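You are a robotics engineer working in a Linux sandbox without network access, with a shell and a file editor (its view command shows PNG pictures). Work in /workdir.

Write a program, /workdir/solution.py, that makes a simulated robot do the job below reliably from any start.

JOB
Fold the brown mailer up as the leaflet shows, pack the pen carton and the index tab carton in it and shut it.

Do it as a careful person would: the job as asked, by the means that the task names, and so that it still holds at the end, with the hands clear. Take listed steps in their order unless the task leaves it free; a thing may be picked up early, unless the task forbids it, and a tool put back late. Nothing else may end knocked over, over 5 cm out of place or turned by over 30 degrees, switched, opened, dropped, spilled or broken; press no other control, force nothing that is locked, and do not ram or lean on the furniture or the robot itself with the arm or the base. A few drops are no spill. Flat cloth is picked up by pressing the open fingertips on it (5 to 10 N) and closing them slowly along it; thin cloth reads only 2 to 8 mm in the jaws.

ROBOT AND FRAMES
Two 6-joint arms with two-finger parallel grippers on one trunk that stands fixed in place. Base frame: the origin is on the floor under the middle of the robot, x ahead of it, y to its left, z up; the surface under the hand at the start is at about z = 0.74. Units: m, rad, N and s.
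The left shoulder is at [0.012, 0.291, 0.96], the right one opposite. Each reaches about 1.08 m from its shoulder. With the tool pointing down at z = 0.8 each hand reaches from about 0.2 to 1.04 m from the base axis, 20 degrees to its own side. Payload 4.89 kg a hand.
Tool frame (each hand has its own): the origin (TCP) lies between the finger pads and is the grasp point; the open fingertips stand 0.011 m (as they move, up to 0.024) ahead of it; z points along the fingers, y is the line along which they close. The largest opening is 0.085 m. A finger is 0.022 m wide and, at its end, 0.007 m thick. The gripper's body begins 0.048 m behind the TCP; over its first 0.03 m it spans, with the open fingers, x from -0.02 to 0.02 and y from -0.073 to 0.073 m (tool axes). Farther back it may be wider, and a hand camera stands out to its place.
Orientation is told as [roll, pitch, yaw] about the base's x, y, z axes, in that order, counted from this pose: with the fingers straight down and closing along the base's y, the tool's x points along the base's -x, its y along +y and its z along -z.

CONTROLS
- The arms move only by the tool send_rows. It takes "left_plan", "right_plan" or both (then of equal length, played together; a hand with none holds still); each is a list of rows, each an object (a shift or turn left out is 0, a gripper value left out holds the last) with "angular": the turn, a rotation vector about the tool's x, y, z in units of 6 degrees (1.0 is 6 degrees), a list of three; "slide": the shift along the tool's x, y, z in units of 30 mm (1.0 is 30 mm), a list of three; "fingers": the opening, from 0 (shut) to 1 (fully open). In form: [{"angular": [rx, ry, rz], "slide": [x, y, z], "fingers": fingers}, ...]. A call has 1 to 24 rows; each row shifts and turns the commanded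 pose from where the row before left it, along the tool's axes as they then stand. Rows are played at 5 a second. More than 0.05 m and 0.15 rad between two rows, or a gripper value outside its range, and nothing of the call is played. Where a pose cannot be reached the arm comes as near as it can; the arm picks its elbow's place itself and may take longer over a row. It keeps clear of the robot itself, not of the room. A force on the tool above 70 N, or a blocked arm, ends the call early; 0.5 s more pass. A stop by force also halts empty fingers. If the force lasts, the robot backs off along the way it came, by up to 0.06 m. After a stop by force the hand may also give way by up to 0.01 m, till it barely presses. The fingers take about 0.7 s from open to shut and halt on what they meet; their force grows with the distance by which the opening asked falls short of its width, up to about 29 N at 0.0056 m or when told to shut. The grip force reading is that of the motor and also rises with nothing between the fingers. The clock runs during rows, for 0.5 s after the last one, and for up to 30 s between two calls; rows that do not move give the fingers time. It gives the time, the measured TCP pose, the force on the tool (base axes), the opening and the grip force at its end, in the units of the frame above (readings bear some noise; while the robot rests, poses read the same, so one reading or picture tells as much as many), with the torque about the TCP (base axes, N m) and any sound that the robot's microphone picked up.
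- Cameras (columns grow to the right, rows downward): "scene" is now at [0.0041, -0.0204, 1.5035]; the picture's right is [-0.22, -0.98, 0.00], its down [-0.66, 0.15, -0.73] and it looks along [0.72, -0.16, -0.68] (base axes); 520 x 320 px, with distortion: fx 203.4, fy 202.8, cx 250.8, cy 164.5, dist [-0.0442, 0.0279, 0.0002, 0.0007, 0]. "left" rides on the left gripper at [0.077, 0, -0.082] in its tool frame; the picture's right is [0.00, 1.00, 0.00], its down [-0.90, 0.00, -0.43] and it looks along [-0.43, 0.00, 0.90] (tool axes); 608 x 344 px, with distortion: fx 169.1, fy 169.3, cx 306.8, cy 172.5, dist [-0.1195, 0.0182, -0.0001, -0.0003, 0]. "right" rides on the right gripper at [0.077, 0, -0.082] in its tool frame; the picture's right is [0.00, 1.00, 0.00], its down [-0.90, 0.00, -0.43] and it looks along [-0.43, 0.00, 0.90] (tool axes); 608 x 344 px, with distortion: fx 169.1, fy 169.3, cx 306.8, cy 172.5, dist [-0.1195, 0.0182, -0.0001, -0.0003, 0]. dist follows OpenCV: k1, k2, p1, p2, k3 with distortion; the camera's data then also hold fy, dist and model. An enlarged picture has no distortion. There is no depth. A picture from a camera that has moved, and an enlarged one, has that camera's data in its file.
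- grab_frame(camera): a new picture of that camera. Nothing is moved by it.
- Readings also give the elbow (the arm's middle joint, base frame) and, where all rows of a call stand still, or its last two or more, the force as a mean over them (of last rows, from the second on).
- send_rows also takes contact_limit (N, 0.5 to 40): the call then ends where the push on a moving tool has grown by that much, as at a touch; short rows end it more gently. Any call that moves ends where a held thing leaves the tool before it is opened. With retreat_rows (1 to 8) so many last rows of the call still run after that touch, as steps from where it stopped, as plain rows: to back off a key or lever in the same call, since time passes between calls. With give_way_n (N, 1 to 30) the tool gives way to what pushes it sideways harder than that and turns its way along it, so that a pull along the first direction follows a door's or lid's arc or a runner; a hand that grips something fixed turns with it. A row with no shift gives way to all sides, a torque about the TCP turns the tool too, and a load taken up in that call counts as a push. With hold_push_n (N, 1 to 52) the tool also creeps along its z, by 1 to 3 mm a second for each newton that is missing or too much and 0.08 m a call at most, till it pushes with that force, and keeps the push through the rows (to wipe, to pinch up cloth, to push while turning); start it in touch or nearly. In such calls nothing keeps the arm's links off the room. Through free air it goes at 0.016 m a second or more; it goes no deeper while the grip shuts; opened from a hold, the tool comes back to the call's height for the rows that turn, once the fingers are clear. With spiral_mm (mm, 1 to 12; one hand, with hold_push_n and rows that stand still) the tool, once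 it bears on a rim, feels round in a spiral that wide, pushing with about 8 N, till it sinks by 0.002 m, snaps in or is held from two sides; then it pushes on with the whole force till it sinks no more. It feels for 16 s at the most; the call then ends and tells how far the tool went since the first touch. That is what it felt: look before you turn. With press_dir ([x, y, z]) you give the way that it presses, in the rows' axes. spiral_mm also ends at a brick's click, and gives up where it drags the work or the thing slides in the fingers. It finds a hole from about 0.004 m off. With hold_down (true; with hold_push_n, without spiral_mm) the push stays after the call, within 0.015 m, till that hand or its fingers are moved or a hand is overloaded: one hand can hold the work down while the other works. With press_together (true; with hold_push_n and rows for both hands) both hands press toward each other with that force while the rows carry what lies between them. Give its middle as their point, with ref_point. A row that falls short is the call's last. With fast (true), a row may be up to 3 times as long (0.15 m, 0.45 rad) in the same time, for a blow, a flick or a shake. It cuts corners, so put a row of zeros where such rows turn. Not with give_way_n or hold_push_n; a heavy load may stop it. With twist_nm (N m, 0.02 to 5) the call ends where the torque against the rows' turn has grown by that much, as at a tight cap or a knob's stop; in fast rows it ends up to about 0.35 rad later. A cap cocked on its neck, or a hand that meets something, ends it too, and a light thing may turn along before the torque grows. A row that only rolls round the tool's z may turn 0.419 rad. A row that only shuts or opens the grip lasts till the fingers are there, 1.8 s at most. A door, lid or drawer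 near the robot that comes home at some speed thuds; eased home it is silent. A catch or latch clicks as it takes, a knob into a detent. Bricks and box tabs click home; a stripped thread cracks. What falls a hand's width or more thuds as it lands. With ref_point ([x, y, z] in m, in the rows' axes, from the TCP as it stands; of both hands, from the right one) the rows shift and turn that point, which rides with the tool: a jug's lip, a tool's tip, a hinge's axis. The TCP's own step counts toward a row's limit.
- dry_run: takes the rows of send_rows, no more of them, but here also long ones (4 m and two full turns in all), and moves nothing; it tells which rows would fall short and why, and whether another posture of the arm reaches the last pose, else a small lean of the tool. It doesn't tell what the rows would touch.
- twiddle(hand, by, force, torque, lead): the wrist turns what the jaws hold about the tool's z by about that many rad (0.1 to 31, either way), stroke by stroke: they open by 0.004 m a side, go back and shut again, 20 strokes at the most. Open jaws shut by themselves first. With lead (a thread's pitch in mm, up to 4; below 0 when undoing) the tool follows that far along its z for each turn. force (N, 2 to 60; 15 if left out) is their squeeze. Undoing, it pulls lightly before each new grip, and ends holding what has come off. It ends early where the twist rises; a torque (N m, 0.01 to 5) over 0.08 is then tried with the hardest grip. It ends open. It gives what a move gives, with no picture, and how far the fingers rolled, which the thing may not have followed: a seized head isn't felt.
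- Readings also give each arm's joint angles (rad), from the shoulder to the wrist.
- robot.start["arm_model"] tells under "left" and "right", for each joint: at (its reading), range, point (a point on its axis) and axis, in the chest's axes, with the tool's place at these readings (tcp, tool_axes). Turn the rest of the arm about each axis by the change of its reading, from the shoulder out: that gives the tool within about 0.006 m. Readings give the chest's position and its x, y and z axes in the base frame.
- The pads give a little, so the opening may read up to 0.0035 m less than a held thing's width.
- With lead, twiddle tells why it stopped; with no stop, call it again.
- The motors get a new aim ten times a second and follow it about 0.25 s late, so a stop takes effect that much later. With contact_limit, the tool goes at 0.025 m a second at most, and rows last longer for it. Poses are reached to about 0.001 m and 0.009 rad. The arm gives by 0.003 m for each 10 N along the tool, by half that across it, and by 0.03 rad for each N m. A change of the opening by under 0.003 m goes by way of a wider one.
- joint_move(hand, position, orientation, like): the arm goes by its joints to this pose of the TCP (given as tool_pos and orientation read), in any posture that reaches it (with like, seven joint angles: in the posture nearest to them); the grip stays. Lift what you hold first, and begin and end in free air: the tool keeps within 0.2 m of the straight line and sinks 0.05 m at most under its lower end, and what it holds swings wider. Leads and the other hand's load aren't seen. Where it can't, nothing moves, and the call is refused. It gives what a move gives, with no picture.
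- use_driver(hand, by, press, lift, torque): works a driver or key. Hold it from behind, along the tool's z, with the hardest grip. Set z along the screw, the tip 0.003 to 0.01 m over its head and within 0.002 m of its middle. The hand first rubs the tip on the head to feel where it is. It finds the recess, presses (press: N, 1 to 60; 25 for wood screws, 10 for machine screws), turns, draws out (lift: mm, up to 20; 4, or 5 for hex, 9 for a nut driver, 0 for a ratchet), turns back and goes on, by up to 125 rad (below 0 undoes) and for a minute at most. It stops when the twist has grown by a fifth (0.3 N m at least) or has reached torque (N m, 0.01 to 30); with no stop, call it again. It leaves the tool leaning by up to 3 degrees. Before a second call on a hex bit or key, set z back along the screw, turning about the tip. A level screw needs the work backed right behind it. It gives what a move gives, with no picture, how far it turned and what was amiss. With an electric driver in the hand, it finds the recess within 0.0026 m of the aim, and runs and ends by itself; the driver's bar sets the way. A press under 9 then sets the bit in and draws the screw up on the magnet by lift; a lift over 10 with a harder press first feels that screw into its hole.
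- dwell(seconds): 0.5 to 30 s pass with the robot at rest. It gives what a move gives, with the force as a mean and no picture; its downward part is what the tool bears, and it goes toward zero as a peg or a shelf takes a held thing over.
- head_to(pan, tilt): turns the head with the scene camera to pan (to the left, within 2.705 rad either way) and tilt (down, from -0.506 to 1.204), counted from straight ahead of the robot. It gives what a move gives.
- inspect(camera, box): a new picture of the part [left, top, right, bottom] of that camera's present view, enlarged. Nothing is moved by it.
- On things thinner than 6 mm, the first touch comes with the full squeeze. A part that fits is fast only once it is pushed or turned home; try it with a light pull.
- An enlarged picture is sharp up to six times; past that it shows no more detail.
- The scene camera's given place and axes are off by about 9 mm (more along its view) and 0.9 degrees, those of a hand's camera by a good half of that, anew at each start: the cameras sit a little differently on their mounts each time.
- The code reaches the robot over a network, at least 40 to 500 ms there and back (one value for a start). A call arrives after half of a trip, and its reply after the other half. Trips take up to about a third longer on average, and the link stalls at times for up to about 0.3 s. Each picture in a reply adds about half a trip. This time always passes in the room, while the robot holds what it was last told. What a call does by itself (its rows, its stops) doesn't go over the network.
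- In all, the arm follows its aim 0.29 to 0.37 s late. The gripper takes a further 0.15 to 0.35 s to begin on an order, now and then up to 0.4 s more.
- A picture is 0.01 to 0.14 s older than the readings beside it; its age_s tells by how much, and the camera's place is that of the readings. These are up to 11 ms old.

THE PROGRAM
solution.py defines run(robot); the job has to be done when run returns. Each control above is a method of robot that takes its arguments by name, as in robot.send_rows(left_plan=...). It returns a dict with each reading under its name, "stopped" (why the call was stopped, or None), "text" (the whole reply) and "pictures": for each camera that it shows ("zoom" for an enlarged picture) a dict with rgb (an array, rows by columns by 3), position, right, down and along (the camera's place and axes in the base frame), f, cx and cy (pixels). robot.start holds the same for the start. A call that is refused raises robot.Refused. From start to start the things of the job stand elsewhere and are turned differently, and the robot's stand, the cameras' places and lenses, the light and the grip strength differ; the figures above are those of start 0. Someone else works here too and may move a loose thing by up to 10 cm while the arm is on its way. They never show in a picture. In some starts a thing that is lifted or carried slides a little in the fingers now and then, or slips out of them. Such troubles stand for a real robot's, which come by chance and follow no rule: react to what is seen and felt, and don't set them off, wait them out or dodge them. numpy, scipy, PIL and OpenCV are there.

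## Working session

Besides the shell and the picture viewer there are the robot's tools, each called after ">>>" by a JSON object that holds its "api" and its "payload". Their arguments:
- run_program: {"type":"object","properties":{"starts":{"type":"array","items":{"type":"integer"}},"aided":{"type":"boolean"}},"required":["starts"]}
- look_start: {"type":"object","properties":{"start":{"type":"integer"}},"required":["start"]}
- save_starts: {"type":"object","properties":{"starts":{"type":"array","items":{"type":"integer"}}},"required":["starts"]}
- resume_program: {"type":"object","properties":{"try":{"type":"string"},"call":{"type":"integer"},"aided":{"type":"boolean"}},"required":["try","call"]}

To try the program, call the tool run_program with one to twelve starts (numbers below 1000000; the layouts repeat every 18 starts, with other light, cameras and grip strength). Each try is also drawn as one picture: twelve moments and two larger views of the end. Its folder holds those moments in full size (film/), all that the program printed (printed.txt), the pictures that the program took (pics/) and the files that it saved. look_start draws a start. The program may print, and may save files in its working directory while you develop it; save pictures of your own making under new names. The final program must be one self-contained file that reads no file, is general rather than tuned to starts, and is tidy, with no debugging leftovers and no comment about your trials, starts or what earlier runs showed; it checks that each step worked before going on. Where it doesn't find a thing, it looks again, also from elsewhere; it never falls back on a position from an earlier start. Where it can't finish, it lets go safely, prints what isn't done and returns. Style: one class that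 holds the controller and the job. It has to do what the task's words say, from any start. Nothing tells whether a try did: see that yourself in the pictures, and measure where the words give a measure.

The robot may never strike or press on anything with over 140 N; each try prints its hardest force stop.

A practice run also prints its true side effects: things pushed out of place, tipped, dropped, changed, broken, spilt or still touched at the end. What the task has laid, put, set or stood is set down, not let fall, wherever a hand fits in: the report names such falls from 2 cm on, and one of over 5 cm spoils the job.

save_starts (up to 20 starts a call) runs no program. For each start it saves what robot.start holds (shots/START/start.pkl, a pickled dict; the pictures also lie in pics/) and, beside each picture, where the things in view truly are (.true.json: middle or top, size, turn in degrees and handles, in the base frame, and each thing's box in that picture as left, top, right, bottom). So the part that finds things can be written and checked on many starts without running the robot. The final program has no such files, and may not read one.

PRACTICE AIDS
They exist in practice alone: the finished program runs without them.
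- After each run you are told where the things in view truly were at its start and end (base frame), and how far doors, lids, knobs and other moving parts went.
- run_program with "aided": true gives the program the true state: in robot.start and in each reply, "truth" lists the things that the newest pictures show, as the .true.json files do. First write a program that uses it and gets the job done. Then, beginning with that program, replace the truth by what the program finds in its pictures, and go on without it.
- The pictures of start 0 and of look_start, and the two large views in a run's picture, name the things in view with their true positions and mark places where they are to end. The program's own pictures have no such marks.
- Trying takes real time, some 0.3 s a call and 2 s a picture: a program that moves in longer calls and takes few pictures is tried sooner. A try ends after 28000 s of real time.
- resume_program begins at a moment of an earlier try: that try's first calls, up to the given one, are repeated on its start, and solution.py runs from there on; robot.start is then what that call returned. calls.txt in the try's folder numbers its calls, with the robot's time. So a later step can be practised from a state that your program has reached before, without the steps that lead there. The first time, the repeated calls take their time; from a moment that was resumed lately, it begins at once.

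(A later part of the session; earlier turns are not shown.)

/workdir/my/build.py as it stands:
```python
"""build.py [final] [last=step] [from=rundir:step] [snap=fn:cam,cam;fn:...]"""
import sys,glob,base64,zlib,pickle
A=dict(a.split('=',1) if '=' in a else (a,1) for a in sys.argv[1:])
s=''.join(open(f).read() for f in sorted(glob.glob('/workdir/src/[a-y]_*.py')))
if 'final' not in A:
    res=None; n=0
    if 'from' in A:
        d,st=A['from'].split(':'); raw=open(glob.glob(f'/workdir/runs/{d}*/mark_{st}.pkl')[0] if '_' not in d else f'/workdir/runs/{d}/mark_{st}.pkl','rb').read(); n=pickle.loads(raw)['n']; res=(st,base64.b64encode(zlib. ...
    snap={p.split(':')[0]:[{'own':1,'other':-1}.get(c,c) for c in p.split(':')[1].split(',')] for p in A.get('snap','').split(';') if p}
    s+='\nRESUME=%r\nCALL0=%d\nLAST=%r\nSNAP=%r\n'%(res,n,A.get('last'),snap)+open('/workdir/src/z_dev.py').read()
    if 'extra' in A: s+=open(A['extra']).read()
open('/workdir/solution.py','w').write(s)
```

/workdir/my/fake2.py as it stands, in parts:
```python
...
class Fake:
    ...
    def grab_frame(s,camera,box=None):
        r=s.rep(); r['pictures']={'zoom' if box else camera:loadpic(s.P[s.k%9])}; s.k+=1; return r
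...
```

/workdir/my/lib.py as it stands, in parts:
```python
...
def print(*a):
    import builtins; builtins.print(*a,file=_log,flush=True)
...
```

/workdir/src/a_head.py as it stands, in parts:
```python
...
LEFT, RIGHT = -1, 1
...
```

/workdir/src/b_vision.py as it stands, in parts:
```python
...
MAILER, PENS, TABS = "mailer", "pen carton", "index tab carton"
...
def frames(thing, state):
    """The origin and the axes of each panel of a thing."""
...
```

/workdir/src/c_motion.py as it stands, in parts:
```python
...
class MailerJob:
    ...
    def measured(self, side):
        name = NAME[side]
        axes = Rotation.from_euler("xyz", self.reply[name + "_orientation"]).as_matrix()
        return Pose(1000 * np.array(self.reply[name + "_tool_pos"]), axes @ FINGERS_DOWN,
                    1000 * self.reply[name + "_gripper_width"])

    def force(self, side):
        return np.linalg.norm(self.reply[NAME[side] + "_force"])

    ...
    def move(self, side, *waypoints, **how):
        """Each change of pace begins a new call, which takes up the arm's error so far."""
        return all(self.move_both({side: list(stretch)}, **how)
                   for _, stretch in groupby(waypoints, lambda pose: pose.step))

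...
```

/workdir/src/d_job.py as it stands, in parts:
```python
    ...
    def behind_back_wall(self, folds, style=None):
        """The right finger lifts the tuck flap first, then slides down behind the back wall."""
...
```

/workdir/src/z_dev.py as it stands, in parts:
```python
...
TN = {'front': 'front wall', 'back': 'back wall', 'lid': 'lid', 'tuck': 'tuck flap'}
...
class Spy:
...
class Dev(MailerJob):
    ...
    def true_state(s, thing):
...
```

>>> {"api": "run_program", "payload": {"starts": [26,29,31,32,33,34]}}

```text
start 26: the program ran to its end; ended at 620 s after 368 calls; force stops 0; side effects: none; picture: runs/050_start26/film.png
truly, at the start (base frame, m): brown mailer middle [0.789, -0.335, 0.741], turned -180.0 degrees; pen carton middle [0.721, -0.124, 0.749], turned -80.0 degrees; brown mailer inside top [0.789, -0.339, 0.743], turned -180.0 degrees; index tab carton middle [0.902, -0.12, 0.749], turned -4.0 degrees; brown mailer right lid wing middle [0.685, -0.503, 0.741], turned to 0.0 degrees (shut 90.0, open 0.0); brown mailer right back ear middle [0.675, -0.418, 0.741], turned to 0.0 degrees (shut 90.0, open 0.0); brown mailer right inner wall middle [0.598, -0.335, 0.741], turned to -0.0 degrees (shut 90.0, open 0.0); brown mailer right wall top middle [0.631, -0.335, 0.741], turned to -0.0 degrees (shut 90.0, open 0.0); figure six block middle [0.68, 0.132, 0.765], turned -93.0 degrees; brown mailer right outer wall middle [0.665, -0.335, 0.741], turned to -0.0 degrees (shut 90.0, open 0.0); figure two block middle [0.67, 0.222, 0.765], turned -84.0 degrees; brown mailer lid middle [0.789, -0.502, 0.741], turned to -0.0 degrees (shut 90.0, open 0.0); brown mailer tuck flap middle [0.789, -0.582, 0.741],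 turned to -0.0 degrees (shut 90.0, open 0.0); brown mailer back wall middle [0.789, -0.42, 0.741], turned to -0.0 degrees (shut 90.0, open 0.0); figure three block middle [0.79, 0.107, 0.765], turned -85.0 degrees; brown mailer right front ear middle [0.675, -0.252, 0.741], turned to -0.0 degrees (shut 90.0, open 0.0)
truly, at the end (base frame, m): brown mailer middle [0.644, -0.241, 0.741], turned -91.0 degrees; brown mailer left wall top middle [0.645, -0.15, 0.803], turned to 78.8 degrees (shut 90.0, open 0.0); brown mailer right wall top middle [0.643, -0.331, 0.803], turned to 82.1 degrees (shut 90.0, open 0.0); brown mailer right outer wall middle [0.643, -0.334, 0.772], turned to 89.6 degrees (shut 90.0, open 0.0); brown mailer left outer wall middle [0.645, -0.147, 0.772], turned to 89.6 degrees (shut 90.0, open 0.0); brown mailer left inner wall middle [0.645, -0.154, 0.774], turned to 100.4 degrees (shut 90.0, open 0.0); brown mailer right inner wall middle [0.643, -0.327, 0.773], turned to 97.2 degrees (shut 90.0, open 0.0); brown mailer left lid wing middle [0.648, -0.159, 0.778], turned to 91.0 degrees (shut 90.0, open 0.0); brown mailer left front ear middle [0.613, -0.15, 0.772], turned to 89.5 degrees (shut 90.0, open 0.0); figure six block middle [0.68, 0.132, 0.765], turned -93.0 degrees; figure three block middle [0.79, 0.107, 0.765], turned -85.0 degrees; brown mailer lid middle [0.646, -0.241, 0.8], turned to 93.6 degrees (shut 90.0, open 0.0); brown mailer tuck flap middle [0.593, -0.24, 0.771], turned to 85.7 degrees (shut 90.0, open 0.0); brown mailer back wall middle [0.698, -0.241, 0.772], turned to 88.9 degrees (shut 90.0, open 0.0); brown mailer front wall middle [0.588, -0.24, 0.772], turned to 86.9 degrees (shut 90.0, open 0.0); figure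 two block middle [0.67, 0.222, 0.765], turned -84.0 degrees
truly, parts that move: brown mailer right lid wing turns from 90 (shut) to 0 (open) degrees: 0 at the start, -0.5 to 172 on the way, 89.6 at the end; brown mailer right back ear turns from 90 (shut) to 0 (open) degrees: 0 at the start, -27.9 to 160.3 on the way, 89.5 at the end; brown mailer right inner wall turns from 90 (shut) to 0 (open) degrees: -0 at the start, -0 to 107.2 on the way, 97.2 at the end; brown mailer right wall top turns from 90 (shut) to 0 (open) degrees: -0 at the start, -0 to 91.9 on the way, 82.1 at the end; brown mailer right outer wall turns from 90 (shut) to 0 (open) degrees: -0 at the start, -0.1 to 90.1 on the way, 89.6 at the end; brown mailer lid turns from 90 (shut) to 0 (open) degrees: -0 at the start, -1 to 93.6 on the way, 93.6 at the end; brown mailer tuck flap turns from 90 (shut) to 0 (open) degrees: -0 at the start, -0 to 107.1 on the way, 85.7 at the end; brown mailer back wall turns from 90 (shut) to 0 (open) degrees: -0 at the start, -0.4 to 146.7 on the way, 88.9 at the end

start 29: the program ran to its end; ended at 258 s after 156 calls; force stops 1, the hardest at 70 N; side effects: none; picture: runs/050_start29/film.png
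truly, at the start (base frame, m): brown mailer middle [0.783, -0.419, 0.741], turned -51.0 degrees; pen carton middle [0.778, -0.088, 0.749], turned 3.0 degrees; brown mailer inside top [0.786, -0.416, 0.743], turned -51.0 degrees; index tab carton middle [0.933, -0.111, 0.749], turned 23.0 degrees; figure six block middle [0.68, 0.082, 0.765], turned -93.0 degrees; figure two block middle [0.67, 0.172, 0.765], turned -84.0 degrees; figure three block middle [0.79, 0.057, 0.765], turned -85.0 degrees; brown mailer left front ear middle [0.647, -0.382, 0.741], turned to -0.0 degrees (shut 90.0, open 0.0); word block middle [0.67, 0.282, 0.765], turned -92.0 degrees; brown mailer left inner wall middle [0.663, -0.27, 0.741], turned to 0.0 degrees (shut 90.0, open 0.0); brown mailer left wall top middle [0.684, -0.296, 0.741], turned to 0.0 degrees (shut 90.0, open 0.0); brown mailer left outer wall middle [0.705, -0.322, 0.741], turned to -0.0 degrees (shut 90.0, open 0.0); brown mailer front wall middle [0.718, -0.472, 0.741], turned to 0.0 degrees (shut 90.0, open 0.0); grooved post middle [0.9, 0.049, 0.798], turned -180.0 degrees; grooved post middle [0.9, 0.101, 0.798], turned -180.0 degrees; sign foot middle [0.8, 0.28, 0.771], turned -90.0 degrees
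truly, at the end (base frame, m): brown mailer middle [0.636, -0.372, 0.741], turned -111.0 degrees; pen carton middle [0.778, -0.088, 0.749], turned 3.0 degrees; brown mailer inside top [0.64, -0.374, 0.743], turned -111.0 degrees; index tab carton middle [0.933, -0.111, 0.749], turned 23.0 degrees; brown mailer left front ear middle [0.613, -0.242, 0.767], turned to 0.5 degrees (shut 90.0, open 0.0); brown mailer right inner wall middle [0.568, -0.551, 0.742], turned to -0.0 degrees (shut 90.0, open 0.0); brown mailer right lid wing middle [0.673, -0.498, 0.824], turned to -1.1 degrees (shut 90.0, open 0.0); brown mailer front wall middle [0.572, -0.348, 0.767], turned to 59.4 degrees (shut 90.0, open 0.0); brown mailer right back ear middle [0.668, -0.506, 0.758], turned to 0.1 degrees (shut 90.0, open 0.0); brown mailer left outer wall middle [0.681, -0.257, 0.742], turned to 0.2 degrees (shut 90.0, open 0.0); brown mailer right wall top middle [0.58, -0.52, 0.742], turned to -0.0 degrees (shut 90.0, open 0.0); brown mailer left wall top middle [0.693, -0.225, 0.742], turned to -0.0 degrees (shut 90.0, open 0.0); brown mailer left lid wing middle [0.748, -0.303, 0.824], turned to -0.9 degrees (shut 90.0, open 0.0); brown mailer left inner wall middle [0.705, -0.194, 0.742], turned to -0.0 degrees (shut 90.0, open 0.0); brown mailer tuck flap middle [0.684, -0.391, 0.896], turned to -19.8 degrees (shut 90.0, open 0.0); brown mailer right outer wall middle [0.592, -0.488, 0.742], turned to 0.2 degrees (shut 90.0, open 0.0)
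truly, parts that move: brown mailer left front ear turns from 90 (shut) to 0 (open) degrees: -0 at the start, -0 to 0.5 on the way, 0.5 at the end; brown mailer left inner wall turns from 90 (shut) to 0 (open) degrees: 0 at the start, 0 to 0 on the way, -0 at the end; brown mailer left wall top turns from 90 (shut) to 0 (open) degrees: 0 at the start, 0 to 0 on the way, -0 at the end; brown mailer left outer wall turns from 90 (shut) to 0 (open) degrees: -0 at the start, -0 to 0.9 on the way, 0.2 at the end; brown mailer front wall turns from 90 (shut) to 0 (open) degrees: 0 at the start, -1.4 to 102.6 on the way, 59.4 at the end; brown mailer back wall turns from 90 (shut) to 0 (open) degrees: -0 at the start, -0 to 72.2 on the way, 35.4 at the end; brown mailer left back ear turns from 90 (shut) to 0 (open) degrees: 0 at the start, 0 to 0.3 on the way, 0.2 at the end; brown mailer lid turns from 90 (shut) to 0 (open) degrees: -0 at the start, -0 to 138.1 on the way, 82.2 at the end
Stopped: stopped in row 4 (right hand): the force on the tool passed its limit at 70 N (the readings are from after the stop); the commanded pose is now the measured one. Not done: folding the side walls, packing the cartons, folding the lid's flaps, shutting the lid.

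start 31: the program ran to its end; ended at 628 s after 365 calls; force stops 0; side effects: none; picture: runs/050_start31/film.png
truly, at the start (base frame, m): brown mailer middle [0.749, -0.268, 0.741], turned -38.0 degrees; pen carton middle [0.692, 0.023, 0.749], turned -109.0 degrees; brown mailer inside top [0.751, -0.265, 0.743], turned -38.0 degrees; index tab carton middle [0.867, 0.056, 0.749], turned -45.0 degrees; brown mailer front wall middle [0.697, -0.335, 0.741], turned to 0.0 degrees (shut 90.0, open 0.0); brown mailer right front ear middle [0.788, -0.404, 0.741], turned to -0.0 degrees (shut 90.0, open 0.0); brown mailer left front ear middle [0.608, -0.265, 0.741], turned to -0.0 degrees (shut 90.0, open 0.0); brown mailer right outer wall middle [0.847, -0.344, 0.741], turned to -0.0 degrees (shut 90.0, open 0.0); figure six block middle [0.68, 0.182, 0.765], turned -93.0 degrees; brown mailer right wall top middle [0.873, -0.365, 0.741], turned to 0.0 degrees (shut 90.0, open 0.0); brown mailer right inner wall middle [0.9, -0.385, 0.741], turned to 0.0 degrees (shut 90.0, open 0.0); brown mailer left outer wall middle [0.65, -0.193, 0.741], turned to -0.0 degrees (shut 90.0, open 0.0); figure two block middle [0.67, 0.272, 0.765], turned -84.0 degrees; brown mailer back wall middle [0.8, -0.201, 0.741], turned to -0.0 degrees (shut 90.0, open 0.0); brown mailer right back ear middle [0.889, -0.272, 0.741], turned to 0.0 degrees (shut 90.0, open 0.0); brown mailer left wall top middle [0.624, -0.172, 0.741], turned to 0.0 degrees (shut 90.0, open 0.0)
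truly, at the end (base frame, m): brown mailer middle [0.644, -0.24, 0.741], turned -91.0 degrees; brown mailer right wall top middle [0.642, -0.331, 0.803], turned to 79.0 degrees (shut 90.0, open 0.0); brown mailer left wall top middle [0.646, -0.15, 0.803], turned to 78.5 degrees (shut 90.0, open 0.0); brown mailer right outer wall middle [0.642, -0.334, 0.772], turned to 89.6 degrees (shut 90.0, open 0.0); brown mailer left outer wall middle [0.646, -0.147, 0.772], turned to 89.6 degrees (shut 90.0, open 0.0); brown mailer right inner wall middle [0.642, -0.327, 0.774], turned to 100.2 degrees (shut 90.0, open 0.0); brown mailer right front ear middle [0.608, -0.33, 0.773], turned to 89.5 degrees (shut 90.0, open 0.0); brown mailer left inner wall middle [0.646, -0.154, 0.774], turned to 100.7 degrees (shut 90.0, open 0.0); brown mailer left front ear middle [0.612, -0.15, 0.773], turned to 89.6 degrees (shut 90.0, open 0.0); brown mailer left lid wing middle [0.646, -0.159, 0.778], turned to 92.3 degrees (shut 90.0, open 0.0); brown mailer lid middle [0.644, -0.24, 0.8], turned to 91.2 degrees (shut 90.0, open 0.0); figure six block middle [0.68, 0.182, 0.765], turned -93.0 degrees; brown mailer back wall middle [0.697, -0.241, 0.772], turned to 91.3 degrees (shut 90.0, open 0.0); brown mailer tuck flap middle [0.592, -0.239, 0.771], turned to 88.2 degrees (shut 90.0, open 0.0); brown mailer front wall middle [0.586, -0.239, 0.771], turned to 82.8 degrees (shut 90.0, open 0.0); figure three block middle [0.79, 0.157, 0.765], turned -85.0 degrees
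truly, parts that move: brown mailer front wall turns from 90 (shut) to 0 (open) degrees: 0 at the start, -0.3 to 102.8 on the way, 82.8 at the end; brown mailer right front ear turns from 90 (shut) to 0 (open) degrees: -0 at the start, -0 to 153.1 on the way, 89.5 at the end; brown mailer left front ear turns from 90 (shut) to 0 (open) degrees: -0 at the start, -0 to 153.8 on the way, 89.6 at the end; brown mailer right outer wall turns from 90 (shut) to 0 (open) degrees: -0 at the start, -0 to 90.2 on the way, 89.6 at the end; brown mailer right wall top turns from 90 (shut) to 0 (open) degrees: 0 at the start, -0.2 to 89 on the way, 79 at the end; brown mailer right inner wall turns from 90 (shut) to 0 (open) degrees: 0 at the start, 0 to 110.3 on the way, 100.2 at the end; brown mailer left outer wall turns from 90 (shut) to 0 (open) degrees: -0 at the start, -0 to 90.4 on the way, 89.6 at the end; brown mailer back wall turns from 90 (shut) to 0 (open) degrees: -0 at the start, -0.1 to 147 on the way, 91.3 at the end

start 32: the program ran to its end; ended at 627 s after 373 calls; force stops 0; side effects: none; picture: runs/050_start32/film.png
truly, at the start (base frame, m): brown mailer middle [0.805, -0.462, 0.741], turned -63.0 degrees; pen carton middle [0.882, -0.02, 0.749], turned 100.0 degrees; brown mailer inside top [0.809, -0.46, 0.743], turned -63.0 degrees; index tab carton middle [0.963, -0.097, 0.749], turned -87.0 degrees; brown mailer front wall middle [0.731, -0.5, 0.741], turned to 0.0 degrees (shut 90.0, open 0.0); brown mailer left front ear middle [0.679, -0.399, 0.741], turned to -0.0 degrees (shut 90.0, open 0.0); brown mailer right front ear middle [0.784, -0.601, 0.741], turned to -0.0 degrees (shut 90.0, open 0.0); brown mailer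 left outer wall middle [0.748, -0.352, 0.741], turned to -0.0 degrees (shut 90.0, open 0.0); brown mailer left wall top middle [0.733, -0.321, 0.741], turned to 0.0 degrees (shut 90.0, open 0.0); brown mailer left inner wall middle [0.718, -0.292, 0.741], turned to 0.0 degrees (shut 90.0, open 0.0); brown mailer right outer wall middle [0.862, -0.572, 0.741], turned to -0.0 degrees (shut 90.0, open 0.0); brown mailer back wall middle [0.881, -0.423, 0.741], turned to -0.0 degrees (shut 90.0, open 0.0); brown mailer left back ear middle [0.827, -0.323, 0.741], turned to 0.0 degrees (shut 90.0, open 0.0); brown mailer right wall top middle [0.878, -0.602, 0.741], turned to 0.0 degrees (shut 90.0, open 0.0); brown mailer right inner wall middle [0.893, -0.631, 0.741], turned to 0.0 degrees (shut 90.0, open 0.0); figure six block middle [0.78, 0.132, 0.765], turned -93.0 degrees
truly, at the end (base frame, m): brown mailer middle [0.746, -0.138, 0.741], turned -91.0 degrees; figure six block middle [0.78, 0.132, 0.765], turned -93.0 degrees; brown mailer right wall top middle [0.744, -0.228, 0.803], turned to 80.6 degrees (shut 90.0, open 0.0); brown mailer left wall top middle [0.748, -0.048, 0.803], turned to 79.1 degrees (shut 90.0, open 0.0); brown mailer right outer wall middle [0.744, -0.231, 0.772], turned to 89.6 degrees (shut 90.0, open 0.0); brown mailer left outer wall middle [0.748, -0.044, 0.772], turned to 89.6 degrees (shut 90.0, open 0.0); brown mailer right inner wall middle [0.744, -0.224, 0.774], turned to 98.6 degrees (shut 90.0, open 0.0); brown mailer left inner wall middle [0.747, -0.051, 0.774], turned to 100.1 degrees (shut 90.0, open 0.0); brown mailer left lid wing middle [0.748, -0.056, 0.778], turned to 89.3 degrees (shut 90.0, open 0.0); brown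 mailer left front ear middle [0.714, -0.047, 0.773], turned to 89.4 degrees (shut 90.0, open 0.0); brown mailer right front ear middle [0.71, -0.227, 0.773], turned to 89.4 degrees (shut 90.0, open 0.0); figure three block middle [0.89, 0.107, 0.765], turned -85.0 degrees; figure two block middle [0.77, 0.222, 0.765], turned -84.0 degrees; brown mailer lid middle [0.746, -0.138, 0.8], turned to 91.2 degrees (shut 90.0, open 0.0); brown mailer back wall middle [0.799, -0.139, 0.772], turned to 91.2 degrees (shut 90.0, open 0.0); brown mailer tuck flap middle [0.694, -0.137, 0.771], turned to 88.2 degrees (shut 90.0, open 0.0)
truly, parts that move: brown mailer front wall turns from 90 (shut) to 0 (open) degrees: 0 at the start, -0.6 to 102.7 on the way, 83.6 at the end; brown mailer left front ear turns from 90 (shut) to 0 (open) degrees: -0 at the start, -0 to 154.6 on the way, 89.4 at the end; brown mailer right front ear turns from 90 (shut) to 0 (open) degrees: -0 at the start, -0 to 151.8 on the way, 89.4 at the end; brown mailer left outer wall turns from 90 (shut) to 0 (open) degrees: -0 at the start, -0 to 90.4 on the way, 89.6 at the end; brown mailer left wall top turns from 90 (shut) to 0 (open) degrees: 0 at the start, 0 to 89.8 on the way, 79.1 at the end; brown mailer left inner wall turns from 90 (shut) to 0 (open) degrees: 0 at the start, 0 to 108.8 on the way, 100.1 at the end; brown mailer right outer wall turns from 90 (shut) to 0 (open) degrees: -0 at the start, -0 to 90.2 on the way, 89.6 at the end; brown mailer back wall turns from 90 (shut) to 0 (open) degrees: -0 at the start, -0.1 to 147.3 on the way, 91.2 at the end

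start 33: the program ran to its end; ended at 694 s after 368 calls; force stops 0; side effects: none; picture: runs/050_start33/film.png
truly, at the start (base frame, m): brown mailer middle [0.764, -0.293, 0.741], turned -108.0 degrees; pen carton middle [0.763, 0.042, 0.749], turned -60.0 degrees; brown mailer inside top [0.768, -0.294, 0.743], turned -108.0 degrees; index tab carton middle [0.953, -0.076, 0.749], turned 137.0 degrees; brown mailer right front ear middle [0.65, -0.376, 0.741], turned to -0.0 degrees (shut 90.0, open 0.0); figure six block middle [0.73, 0.182, 0.765], turned -93.0 degrees; brown mailer right inner wall middle [0.705, -0.475, 0.741], turned to 0.0 degrees (shut 90.0, open 0.0); brown mailer right wall top middle [0.716, -0.443, 0.741], turned to 0.0 degrees (shut 90.0, open 0.0); brown mailer right outer wall middle [0.726, -0.411, 0.741], turned to -0.0 degrees (shut 90.0, open 0.0); figure two block middle [0.72, 0.272, 0.765], turned -84.0 degrees; brown mailer front wall middle [0.684, -0.267, 0.741], turned to 0.0 degrees (shut 90.0, open 0.0); brown mailer left front ear middle [0.719, -0.159, 0.741], turned to -0.0 degrees (shut 90.0, open 0.0); figure three block middle [0.84, 0.157, 0.765], turned -85.0 degrees; brown mailer right back ear middle [0.808, -0.426, 0.741], turned to 0.0 degrees (shut 90.0, open 0.0); brown mailer left inner wall middle [0.822, -0.111, 0.741], turned to 0.0 degrees (shut 90.0, open 0.0); brown mailer left wall top middle [0.812, -0.142, 0.741], turned to 0.0 degrees (shut 90.0, open 0.0)
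truly, at the end (base frame, m): brown mailer middle [0.694, -0.194, 0.741], turned -91.0 degrees; brown mailer right wall top middle [0.692, -0.284, 0.803], turned to 82.3 degrees (shut 90.0, open 0.0); brown mailer left wall top middle [0.696, -0.104, 0.803], turned to 80.3 degrees (shut 90.0, open 0.0); brown mailer right outer wall middle [0.692, -0.288, 0.772], turned to 89.6 degrees (shut 90.0, open 0.0); brown mailer left outer wall middle [0.696, -0.101, 0.772], turned to 89.6 degrees (shut 90.0, open 0.0); brown mailer right inner wall middle [0.692, -0.281, 0.773], turned to 97.0 degrees (shut 90.0, open 0.0); brown mailer left inner wall middle [0.696, -0.108, 0.774], turned to 98.9 degrees (shut 90.0, open 0.0); brown mailer right front ear middle [0.658, -0.284, 0.773], turned to 89.4 degrees (shut 90.0, open 0.0); brown mailer left front ear middle [0.662, -0.103, 0.773], turned to 89.4 degrees (shut 90.0, open 0.0); brown mailer left lid wing middle [0.697, -0.113, 0.778], turned to 90.8 degrees (shut 90.0, open 0.0); figure six block middle [0.73, 0.182, 0.765], turned -93.0 degrees; figure three block middle [0.84, 0.157, 0.765], turned -85.0 degrees; brown mailer lid middle [0.694, -0.194, 0.8], turned to 91.2 degrees (shut 90.0, open 0.0); brown mailer back wall middle [0.747, -0.195, 0.772], turned to 91.3 degrees (shut 90.0, open 0.0); brown mailer tuck flap middle [0.642, -0.193, 0.771], turned to 88.2 degrees (shut 90.0, open 0.0); brown mailer front wall middle [0.636, -0.193, 0.771], turned to 83.1 degrees (shut 90.0, open 0.0)
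truly, parts that move: brown mailer right front ear turns from 90 (shut) to 0 (open) degrees: -0 at the start, -0 to 152.2 on the way, 89.4 at the end; brown mailer right inner wall turns from 90 (shut) to 0 (open) degrees: 0 at the start, 0 to 101.5 on the way, 97 at the end; brown mailer right wall top turns from 90 (shut) to 0 (open) degrees: 0 at the start, 0 to 96.5 on the way, 82.3 at the end; brown mailer right outer wall turns from 90 (shut) to 0 (open) degrees: -0 at the start, -0 to 90.2 on the way, 89.6 at the end; brown mailer front wall turns from 90 (shut) to 0 (open) degrees: 0 at the start, -0.3 to 102.7 on the way, 83.1 at the end; brown mailer left front ear turns from 90 (shut) to 0 (open) degrees: -0 at the start, -0 to 152.2 on the way, 89.4 at the end; brown mailer right back ear turns from 90 (shut) to 0 (open) degrees: 0 at the start, -27.9 to 162 on the way, 89.5 at the end; brown mailer left inner wall turns from 90 (shut) to 0 (open) degrees: 0 at the start, 0 to 110.2 on the way, 98.9 at the end

start 34: the program ran to its end; ended at 558 s after 355 calls; force stops 0; side effects: none; picture: runs/050_start34/film.png
truly, at the start (base frame, m): brown mailer middle [0.784, -0.245, 0.741], turned -104.0 degrees; pen carton middle [0.759, 0.033, 0.749], turned -9.0 degrees; brown mailer inside top [0.788, -0.246, 0.743], turned -104.0 degrees; index tab carton middle [0.961, -0.063, 0.749], turned -114.0 degrees; figure six block middle [0.73, 0.182, 0.765], turned -93.0 degrees; figure two block middle [0.72, 0.272, 0.765], turned -84.0 degrees; figure three block middle [0.84, 0.157, 0.765], turned -85.0 degrees; brown mailer left front ear middle [0.73, -0.115, 0.741], turned to -0.0 degrees (shut 90.0, open 0.0); brown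 mailer right front ear middle [0.676, -0.336, 0.741], turned to -0.0 degrees (shut 90.0, open 0.0); brown mailer left inner wall middle [0.83, -0.06, 0.741], turned to 0.0 degrees (shut 90.0, open 0.0); brown mailer right inner wall middle [0.738, -0.431, 0.741], turned to 0.0 degrees (shut 90.0, open 0.0); brown mailer right wall top middle [0.746, -0.399, 0.741], turned to 0.0 degrees (shut 90.0, open 0.0); brown mailer left outer wall middle [0.814, -0.125, 0.741], turned to -0.0 degrees (shut 90.0, open 0.0); brown mailer right outer wall middle [0.754, -0.366, 0.741], turned to -0.0 degrees (shut 90.0, open 0.0); brown mailer front wall middle [0.702, -0.225, 0.741], turned to 0.0 degrees (shut 90.0, open 0.0); grooved post middle [0.95, 0.149, 0.798], turned -180.0 degrees
truly, at the end (base frame, m): brown mailer middle [0.696, -0.197, 0.741], turned -92.0 degrees; brown mailer right wall top middle [0.694, -0.287, 0.803], turned to 81.8 degrees (shut 90.0, open 0.0); brown mailer left wall top middle [0.699, -0.107, 0.803], turned to 79.8 degrees (shut 90.0, open 0.0); brown mailer right outer wall middle [0.693, -0.291, 0.772], turned to 89.6 degrees (shut 90.0, open 0.0); brown mailer left outer wall middle [0.699, -0.104, 0.772], turned to 89.6 degrees (shut 90.0, open 0.0); brown mailer right inner wall middle [0.694, -0.284, 0.773], turned to 97.5 degrees (shut 90.0, open 0.0); brown mailer left inner wall middle [0.699, -0.111, 0.774], turned to 99.4 degrees (shut 90.0, open 0.0); brown mailer right front ear middle [0.66, -0.286, 0.773], turned to 89.4 degrees (shut 90.0, open 0.0); brown mailer left lid wing middle [0.7, -0.115, 0.778], turned to 90.2 degrees (shut 90.0, open 0.0); brown mailer left front ear middle [0.665, -0.106, 0.773], turned to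 89.4 degrees (shut 90.0, open 0.0); figure six block middle [0.73, 0.182, 0.765], turned -93.0 degrees; figure three block middle [0.84, 0.157, 0.765], turned -85.0 degrees; brown mailer lid middle [0.697, -0.197, 0.8], turned to 91.3 degrees (shut 90.0, open 0.0); brown mailer back wall middle [0.75, -0.199, 0.772], turned to 91.2 degrees (shut 90.0, open 0.0); brown mailer tuck flap middle [0.645, -0.196, 0.771], turned to 88.1 degrees (shut 90.0, open 0.0); brown mailer front wall middle [0.639, -0.196, 0.771], turned to 83.1 degrees (shut 90.0, open 0.0)
truly, parts that move: brown mailer left front ear turns from 90 (shut) to 0 (open) degrees: -0 at the start, -0 to 152.4 on the way, 89.4 at the end; brown mailer right front ear turns from 90 (shut) to 0 (open) degrees: -0 at the start, -0 to 150.3 on the way, 89.4 at the end; brown mailer left inner wall turns from 90 (shut) to 0 (open) degrees: 0 at the start, 0 to 100.2 on the way, 99.4 at the end; brown mailer right inner wall turns from 90 (shut) to 0 (open) degrees: 0 at the start, 0 to 108.4 on the way, 97.5 at the end; brown mailer right wall top turns from 90 (shut) to 0 (open) degrees: 0 at the start, 0 to 90.4 on the way, 81.8 at the end; brown mailer left outer wall turns from 90 (shut) to 0 (open) degrees: -0 at the start, -0 to 90.4 on the way, 89.6 at the end; brown mailer right outer wall turns from 90 (shut) to 0 (open) degrees: -0 at the start, -0 to 90 on the way, 89.6 at the end; brown mailer front wall turns from 90 (shut) to 0 (open) degrees: 0 at the start, -0.6 to 103.5 on the way, 83.1 at the end
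```

```bash
cd /workdir && cp solution.py solution_050.py && cp -r src src_bak50 && cat runs/050_start*/printed.txt; ls runs/050_start29/pics | grep png | tr '\n' ' '; sed -n 85,160p runs/050_start29/calls.txt | cut -c1-150
```

```text
Stopped: stopped in row 4 (right hand): the force on the tool passed its limit at 70 N (the readings are from after the stop); the commanded pose is now the measured one. Not done: folding the side walls, packing the cartons, folding the lid's flaps, shutting the lid.
000_left.png 000_right.png 000_scene.png 003_left.png 004_right.png 005_zoom.png 009_left.png 010_right.png 011_zoom.png 015_left.png 016_right.png 017_zoom.png 021_left.png 022_right.png 023_zoom.png 031_left.png 032_right.png 033_zoom.png 041_left.png 042_right.png 043_zoom.png 050_left.png 051_right.png 052_zoom.png 060_left.png 061_right.png 062_zoom.png 067_left.png 068_right.png 069_zoom.png 077_left.png 078_right.png 079_zoom.png 089_left.png 090_right.png 091_zoom.png 112_left.png 113_right.png 114_zoom.png 119_left.png 120_right.png 121_zoom.png 129_left.png 130_right.png 131_zoom.png 134_left.png 135_right.png 136_zoom.png 154_left.png 155_right.png 156_zoom.png 160_left.png 161_right.png 162_zoom.png 169_left.png 170_right.png 171_zoom.png 177_left.png 178_right.png 179_zoom.png 85 120.6 s send_rows
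86 122.8 s send_rows
87 138.4 s dwell
88 140.7 s send_rows
89 142.7 s send_rows
90 147.0 s send_rows
91 148.2 s dwell
92 148.3 s grab_frame
93 148.5 s grab_frame
94 148.7 s inspect
95 152.3 s send_rows
96 154.1 s send_rows
97 155.3 s dwell
98 155.4 s grab_frame
99 155.6 s grab_frame
100 155.8 s inspect
101 158.8 s send_rows
102 159.9 s send_rows
103 161.6 s send_rows
104 162.6 s send_rows
105 163.6 s send_rows
106 164.7 s dwell
107 164.8 s grab_frame
108 165.0 s grab_frame
109 165.2 s inspect
110 170.1 s send_rows
111 171.2 s dwell
112 171.4 s grab_frame
113 171.6 s grab_frame
114 171.8 s inspect
115 174.0 s send_rows
116 175.2 s send_rows
117 176.2 s send_rows
118 178.1 s send_rows
119 179.3 s send_rows
120 183.5 s send_rows
121 185.3 s send_rows
122 190.2 s send_rows
123 192.4 s send_rows
124 208.1 s dwell
125 210.3 s send_rows
126 212.5 s send_rows
127 216.7 s send_rows
128 217.8 s dwell
129 217.9 s grab_frame
130 218.1 s grab_frame
131 218.3 s inspect
132 221.3 s send_rows
133 222.4 s dwell
134 222.5 s grab_frame
135 222.7 s grab_frame
136 222.9 s inspect
137 225.9 s send_rows
138 227.0 s send_rows
139 228.6 s send_rows
140 229.6 s send_rows
141 230.6 s send_rows
142 231.7 s dwell
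143 231.9 s grab_frame
144 232.1 s grab_frame
145 232.2 s inspect
146 237.0 s send_rows
147 245.6 s dwell
148 246.8 s send_rows
149 247.9 s dwell
150 248.1 s grab_frame
151 248.2 s grab_frame
152 248.4 s inspect
153 250.7 s send_rows
154 253.7 s send_rows
155 255.1 s send_rows
156 257.9 s send_rows
```

View /workdir/runs/050_start29/film.png

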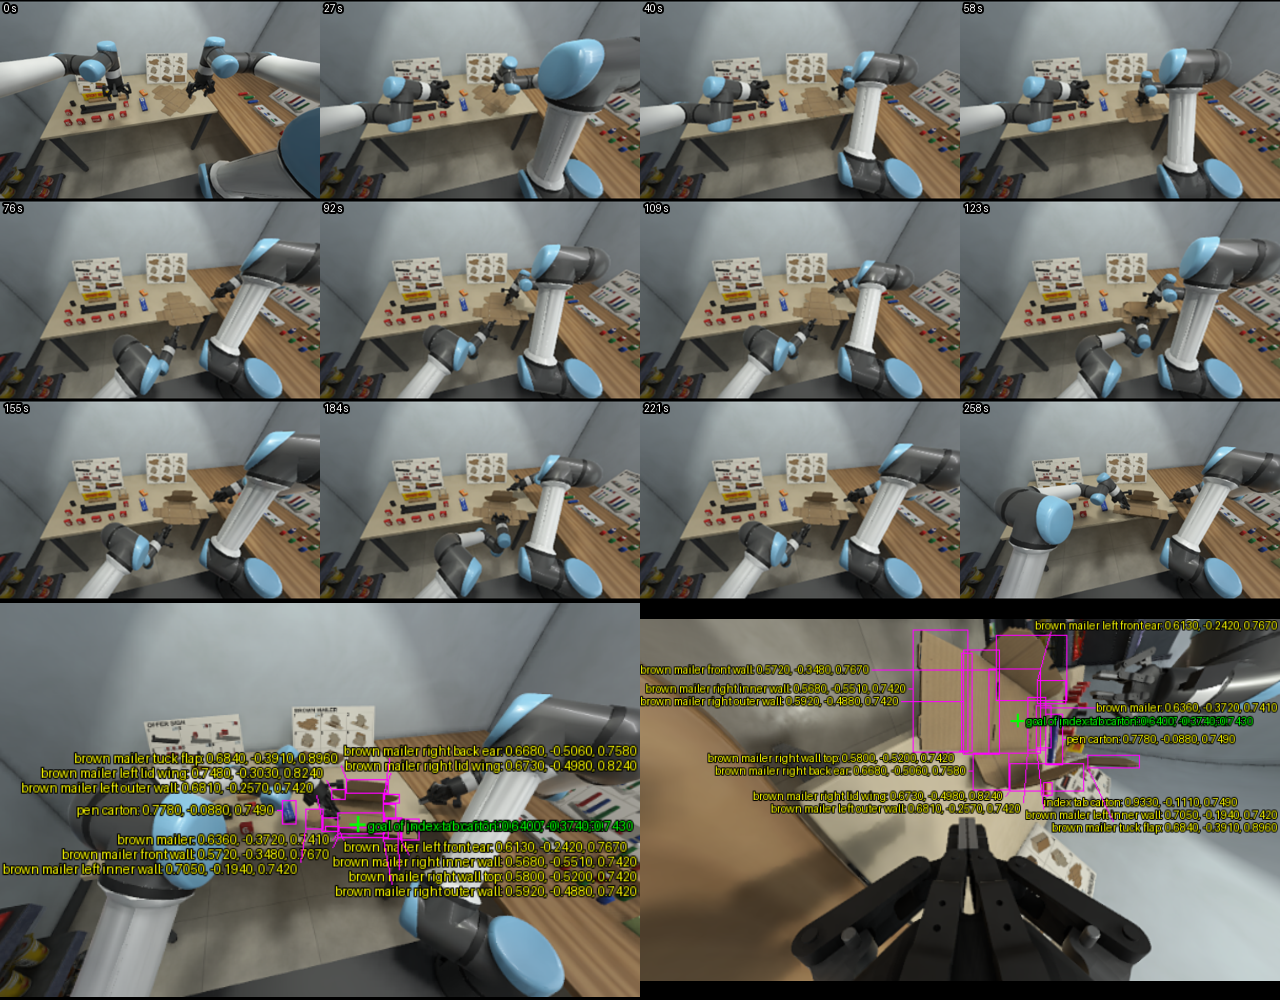

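```bash
cd /workdir && cat my/mont.py; sed -n 52,90p runs/050_start29/calls.txt | tr '\n' ';'; python - <<'E'
from PIL import Image
d='/workdir/runs/050_start29/pics/'
fs=['089_left','090_right','091_zoom','112_left','113_right','114_zoom']
W=Image.new('RGB',(608*3,344*2))
for i,f in enumerate(fs):
    W.paste(Image.open(d+f+'.png').resize((608,344)),(608*(i%3),344*(i//3)))
W.save('/tmp/m.png')
E
grep -h -A22 "break_back_crease" runs/049_start25/log.txt | head -50 | cut -c1-170
```

```text
import sys,cv2,numpy as np,glob
out,cols,sc=sys.argv[1],int(sys.argv[2]),float(sys.argv[3])
fs=sys.argv[4:]
ims=[]
for f in fs:
    a=cv2.imread(f); b=np.zeros((346,608,3),np.uint8)
    k=min(608/a.shape[1],346/a.shape[0])
    a=cv2.resize(a,(int(a.shape[1]*k),int(a.shape[0]*k)),interpolation=cv2.INTER_AREA if k<1 else cv2.INTER_CUBIC); b[:a.shape[0],:a.shape[1]]=a
    b=(255*(b/255.)**0.7).astype(np.uint8)
    b=cv2.resize(b,None,fx=sc,fy=sc,interpolation=cv2.INTER_AREA if sc<1 else cv2.INTER_CUBIC)
    cv2.putText(b,f.split('/')[-1][:-4],(3,12),0,0.45,(0,255,255),1); ims.append(b)
while len(ims)%cols: ims.append(ims[0]*0)
cv2.imwrite(out,np.vstack([np.hstack(ims[i:i+cols]) for i in range(0,len(ims),cols)]))
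52 70.5 s inspect;53 74.6 s send_rows;54 76.4 s send_rows;55 77.5 s dwell;56 77.7 s grab_frame;57 77.8 s grab_frame;58 78.0 s inspect;59 80.0 s send_rows;60 81.0 s send_rows;61 82.6 s send_rows;62 83.6 s send_rows;63 85.0 s send_rows;64 86.1 s dwell;65 86.3 s grab_frame;66 86.5 s grab_frame;67 86.7 s inspect;68 92.3 s send_rows;69 94.1 s send_rows;70 96.2 s send_rows;71 97.6 s send_rows;72 99.2 s send_rows;73 101.2 s send_rows;74 102.3 s dwell;75 102.4 s grab_frame;76 102.6 s grab_frame;77 102.8 s inspect;78 105.2 s send_rows;79 106.5 s send_rows;80 107.5 s send_rows;81 108.9 s send_rows;82 110.1 s send_rows;83 114.1 s send_rows;84 115.7 s send_rows;85 120.6 s send_rows;86 122.8 s send_rows;87 138.4 s dwell;88 140.7 s send_rows;89 142.7 s send_rows;90 147.0 s send_rows;[92 114s] break_back_crease:1117 R e1,2,-2 F0 w0  
[93 115s] break_back_crease:1117 R e-0,0,6 F16 w0  
[94 117s] break_back_crease:1118 L F6 w3 R e1,-2,6 F15 w0 fw=2 bw=46 
[95 119s] break_back_crease:1119 L F0 w3 R e0,-1,6 F13 w0 row=2 fw=0 bw=24 
[96 120s] break_back_crease:1120 L F1 w3 R F1 w0 bw=16 
[97 123s] slip_finger_under_lid:1126 R F1 w0  
  SEE[101] slip_finger_under_lid:1128 mai ok 400/671 400/677 394/663 (620,-312,-106) err 1.9 0.4 0.1 back=15(16) roll=0 | 
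[102 128s] slip_finger_under_lid:1134 R e-1,-1,-2 F1 w0  
[103 129s] slip_finger_under_lid:1134 R F2 w0  
[104 130s] slip_finger_under_lid:1135 L F3 w3  
[105 131s] slip_finger_under_lid:1136 L F1 w36  
[106 132s] slip_finger_under_lid:1137 L F1 w36  
[107 136s] crease_back_wall:1150 L F0 w44  
[108 138s] crease_back_wall:1150 L e0,-1,9 F17 w44  
[109 143s] crease_back_wall:1153 L e0,-1,9 F17 w44 R F3 w0 bw=132 
[110 145s] crease_back_wall:1154 L e-1,-1,9 F16 w44 R e2,-2,5 F13 w0 row=0 rbe=-21 bw=145 lbe=-21 
[112 164s] crease_back_wall:1157 L e-1,-1,9 F17 w44 R F2 w0 rbe=-13 bw=104 lbe=-13 
[113 166s] crease_back_wall:1157 L e-1,-1,9 F17 w44 R e1,-4,-2 F1 w0 bw=87 
[114 170s] crease_back_wall:1159 L F1 w36 R e-1,3,0 F1 w0  
  SEE[118] crease_back_wall:1162 mai ok 372/554 370/553 371/553 372/554 (617,-311,-107) err 0.0 1.3 -0.2 back=85(87) lid=2(1) | 
  FOLD back 85 rival -0.72/21635
MARK raise_front_wall call 118 real 257
[119 174s] take_front_wall:1070 L F1 w36  
  SEE[123] take_front_wall:1071 mai ok 369/735 369/735 371/735 369/735 (618,-311,-107) err 0.2 1.2 -0.1 back=85(87) lid=2(1) | 
[124 178s] take_front_wall:1076 L e1,-2,-2 F1 w36  
[125 179s] take_front_wall:1076 L F1 w36  
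[126 181s] take_front_wall:1077 L F1 w3  
```

View /tmp/m.png

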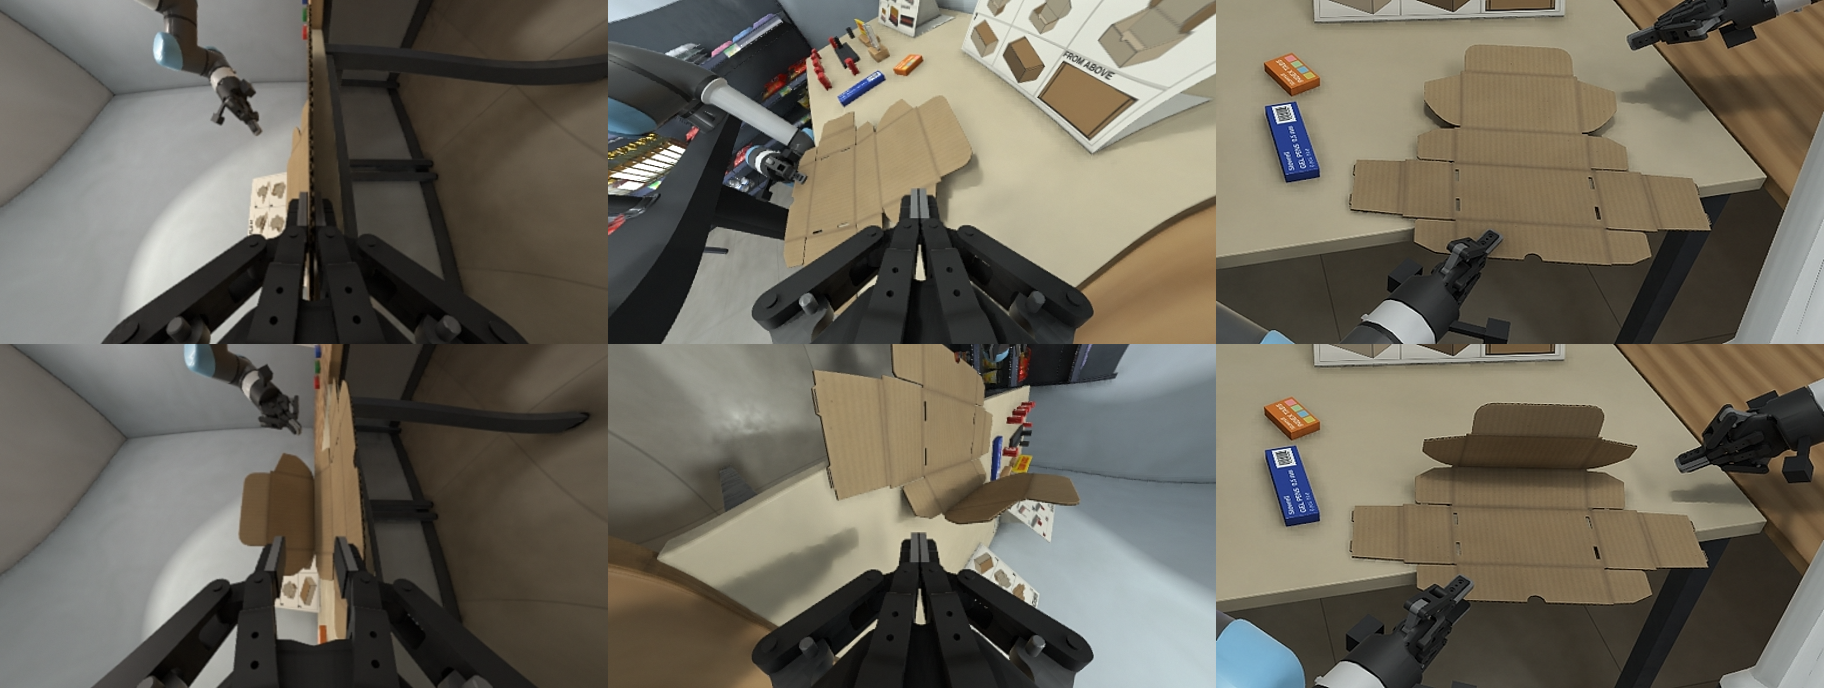

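```bash
cd /workdir && cat > my/x_probe29.py <<'E'

def run(robot):
    global T0; T0 = time.time()
    s = Dev(Spy(robot))
    def angles():
        s.robot.grab_frame(camera='scene'); s.robot.grab_frame(camera='right'); s.robot.grab_frame(camera='left')
        return ' '.join('%s=%.1f' % (k, s.robot.now['brown mailer ' + TN[k]]['now']) for k in ('back', 'lid', 'tuck') if 'brown mailer ' + TN[k] in s.robot.now)
    print(angles())
    t = s.true_state(MAILER); print(t)
    s.state[MAILER] = {k: t[k] for k in ('x', 'y', 'yaw')}
    o, ax = frames(MAILER, s.state[MAILER])['base']
    print('finger', (s.measured(RIGHT).tcp - o) @ ax, [(p.tcp - o) @ ax for p in s.behind_back_wall([14, 17, 20])])
    print('holder', (s.measured(LEFT).tcp - o) @ ax, s.force(LEFT))
    for f in np.linspace(24, 132, 20)[:15]:
        s.move(RIGHT, *s.behind_back_wall([f]))
        print('%.0f' % f, angles(), np.round(np.array(s.reply['right_force']) @ ax, 1))
E
python my/build.py extra=my/x_probe29.py
```

```text
(no output)
```

>>> {"api": "resume_program", "payload": {"try": "050_start29", "call": 84, "aided": true}}

```text
start 29: the program ran to its end; ended at 142 s after 64 calls; force stops 0; side effects: order box is still touched; order box lid is still touched; picture: runs/051_start29/film.png
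truly, at the start (base frame, m): brown mailer middle [0.783, -0.419, 0.741], turned -51.0 degrees; pen carton middle [0.778, -0.088, 0.749], turned 3.0 degrees; brown mailer inside top [0.786, -0.416, 0.743], turned -51.0 degrees; index tab carton middle [0.933, -0.111, 0.749], turned 23.0 degrees; figure six block middle [0.68, 0.082, 0.765], turned -93.0 degrees; figure two block middle [0.67, 0.172, 0.765], turned -84.0 degrees; figure three block middle [0.79, 0.057, 0.765], turned -85.0 degrees; brown mailer left front ear middle [0.647, -0.382, 0.741], turned to -0.0 degrees (shut 90.0, open 0.0); word block middle [0.67, 0.282, 0.765], turned -92.0 degrees; brown mailer left inner wall middle [0.663, -0.27, 0.741], turned to 0.0 degrees (shut 90.0, open 0.0); brown mailer left wall top middle [0.684, -0.296, 0.741], turned to 0.0 degrees (shut 90.0, open 0.0); brown mailer left outer wall middle [0.705, -0.322, 0.741], turned to -0.0 degrees (shut 90.0, open 0.0); brown mailer front wall middle [0.718, -0.472, 0.741], turned to 0.0 degrees (shut 90.0, open 0.0); grooved post middle [0.9, 0.049, 0.798], turned -180.0 degrees; grooved post middle [0.9, 0.101, 0.798], turned -180.0 degrees; sign foot middle [0.8, 0.28, 0.771], turned -90.0 degrees
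truly, at the end (base frame, m): brown mailer middle [0.622, -0.368, 0.741], turned -106.0 degrees; pen carton middle [0.778, -0.088, 0.749], turned 3.0 degrees; brown mailer inside top [0.626, -0.369, 0.743], turned -106.0 degrees; index tab carton middle [0.933, -0.111, 0.749], turned 23.0 degrees; brown mailer front wall middle [0.541, -0.346, 0.741], turned to -0.2 degrees (shut 90.0, open 0.0); brown mailer right lid wing middle [0.614, -0.475, 0.85], turned to 0.1 degrees (shut 90.0, open 0.0); brown mailer lid middle [0.643, -0.374, 0.85], turned to 3.9 degrees (shut 90.0, open 0.0); brown mailer back wall middle [0.666, -0.381, 0.771], turned to 104.9 degrees (shut 90.0, open 0.0); brown mailer right back ear middle [0.636, -0.49, 0.77], turned to 0.1 degrees (shut 90.0, open 0.0); brown mailer left front ear middle [0.572, -0.237, 0.741], turned to 0.1 degrees (shut 90.0, open 0.0); brown mailer left outer wall middle [0.655, -0.249, 0.742], turned to 0.2 degrees (shut 90.0, open 0.0); brown mailer tuck flap middle [0.618, -0.367, 0.925], turned to 1.0 degrees (shut 90.0, open 0.0); brown mailer right outer wall middle [0.589, -0.488, 0.742], turned to 0.1 degrees (shut 90.0, open 0.0); brown mailer left back ear middle [0.697, -0.271, 0.77], turned to 0.3 degrees (shut 90.0, open 0.0); brown mailer right front ear middle [0.511, -0.456, 0.741], turned to 0.0 degrees (shut 90.0, open 0.0); brown mailer left lid wing middle [0.67, -0.274, 0.85], turned to 0.2 degrees (shut 90.0, open 0.0)
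truly, parts that move: brown mailer left front ear turns from 90 (shut) to 0 (open) degrees: -0 at the start, -0 to 0.1 on the way, 0.1 at the end; brown mailer left inner wall turns from 90 (shut) to 0 (open) degrees: 0 at the start, 0 to 0 on the way, -0 at the end; brown mailer left wall top turns from 90 (shut) to 0 (open) degrees: 0 at the start, 0 to 0 on the way, -0 at the end; brown mailer left outer wall turns from 90 (shut) to 0 (open) degrees: -0 at the start, -0 to 0.3 on the way, 0.2 at the end; brown mailer front wall turns from 90 (shut) to 0 (open) degrees: 0 at the start, -1.4 to 1.1 on the way, -0.2 at the end; brown mailer back wall turns from 90 (shut) to 0 (open) degrees: -0 at the start, -0 to 104.9 on the way, 104.9 at the end; brown mailer left back ear turns from 90 (shut) to 0 (open) degrees: 0 at the start, 0 to 0.3 on the way, 0.3 at the end; brown mailer lid turns from 90 (shut) to 0 (open) degrees: -0 at the start, -0 to 9 on the way, 3.9 at the end
back=16.2 lid=0.3 tuck=0.0
{'x': np.float64(621.2), 'y': np.float64(-368.20000000000005), 'yaw': np.float64(-105.95690303278828), 'tilt': 0, 'front': -0.2, 'back': 16.2, 'lid': 0.3, 'tuck': 0.0, (-1, 'front ear'): 0.1, (-1, 'back ear'): 0.3, (-1, 'outer'): 0.3, (-1, 'top'): -0.0, (1, 'front ear'): 0.0, (1, 'back ear'): 0.1, (1, 'wing'): 0.1, (1, 'outer'): 0.1}
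finger [ 86.37967454 236.97806191  42.6       ] [array([ 85.53682919, 240.16733256,  40.97551914]), array([ 85.53682919, 237.27840442,  50.69150487]), array([ 85.53682919, 233.89491673,  60.20491343])]
holder [-12.02589114 -34.32882087  16.8       ] 13.817018491700733
24 back=24.6 lid=2.1 tuck=0.0 [ 0.3  0.6 -0.1]
30 back=29.7 lid=3.7 tuck=0.0 [ 0.1 -0.3 -0.5]
35 back=34.0 lid=5.2 tuck=0.0 [-0.2  0.5 -0.5]
41 back=38.3 lid=6.5 tuck=0.0 [ 0.7 -0.1 -0.5]
47 back=43.2 lid=8.3 tuck=0.0 [0.9 0.8 0. ]
52 back=48.6 lid=9.0 tuck=0.0 [ 0.9  0.9 -1.1]
58 back=54.1 lid=9.0 tuck=0.5 [ 0.8  0.  -0.6]
64 back=59.4 lid=8.8 tuck=1.0 [ 0.3  1.1 -0.7]
69 back=65.3 lid=8.4 tuck=1.2 [ 0.1  0.4 -0.3]
75 back=72.6 lid=8.0 tuck=1.2 [ 1.4  0.8 -0.5]
81 back=79.8 lid=6.9 tuck=1.0 [0.1 1.6 0.1]
87 back=84.7 lid=6.7 tuck=1.0 [-0.6  0.7  0.3]
92 back=91.6 lid=6.1 tuck=1.0 [0.9 1.2 0.6]
98 back=98.7 lid=5.7 tuck=1.0 [0.6 0.7 1.2]
104 back=104.9 lid=3.9 tuck=1.0 [1.  1.7 0.9]
```

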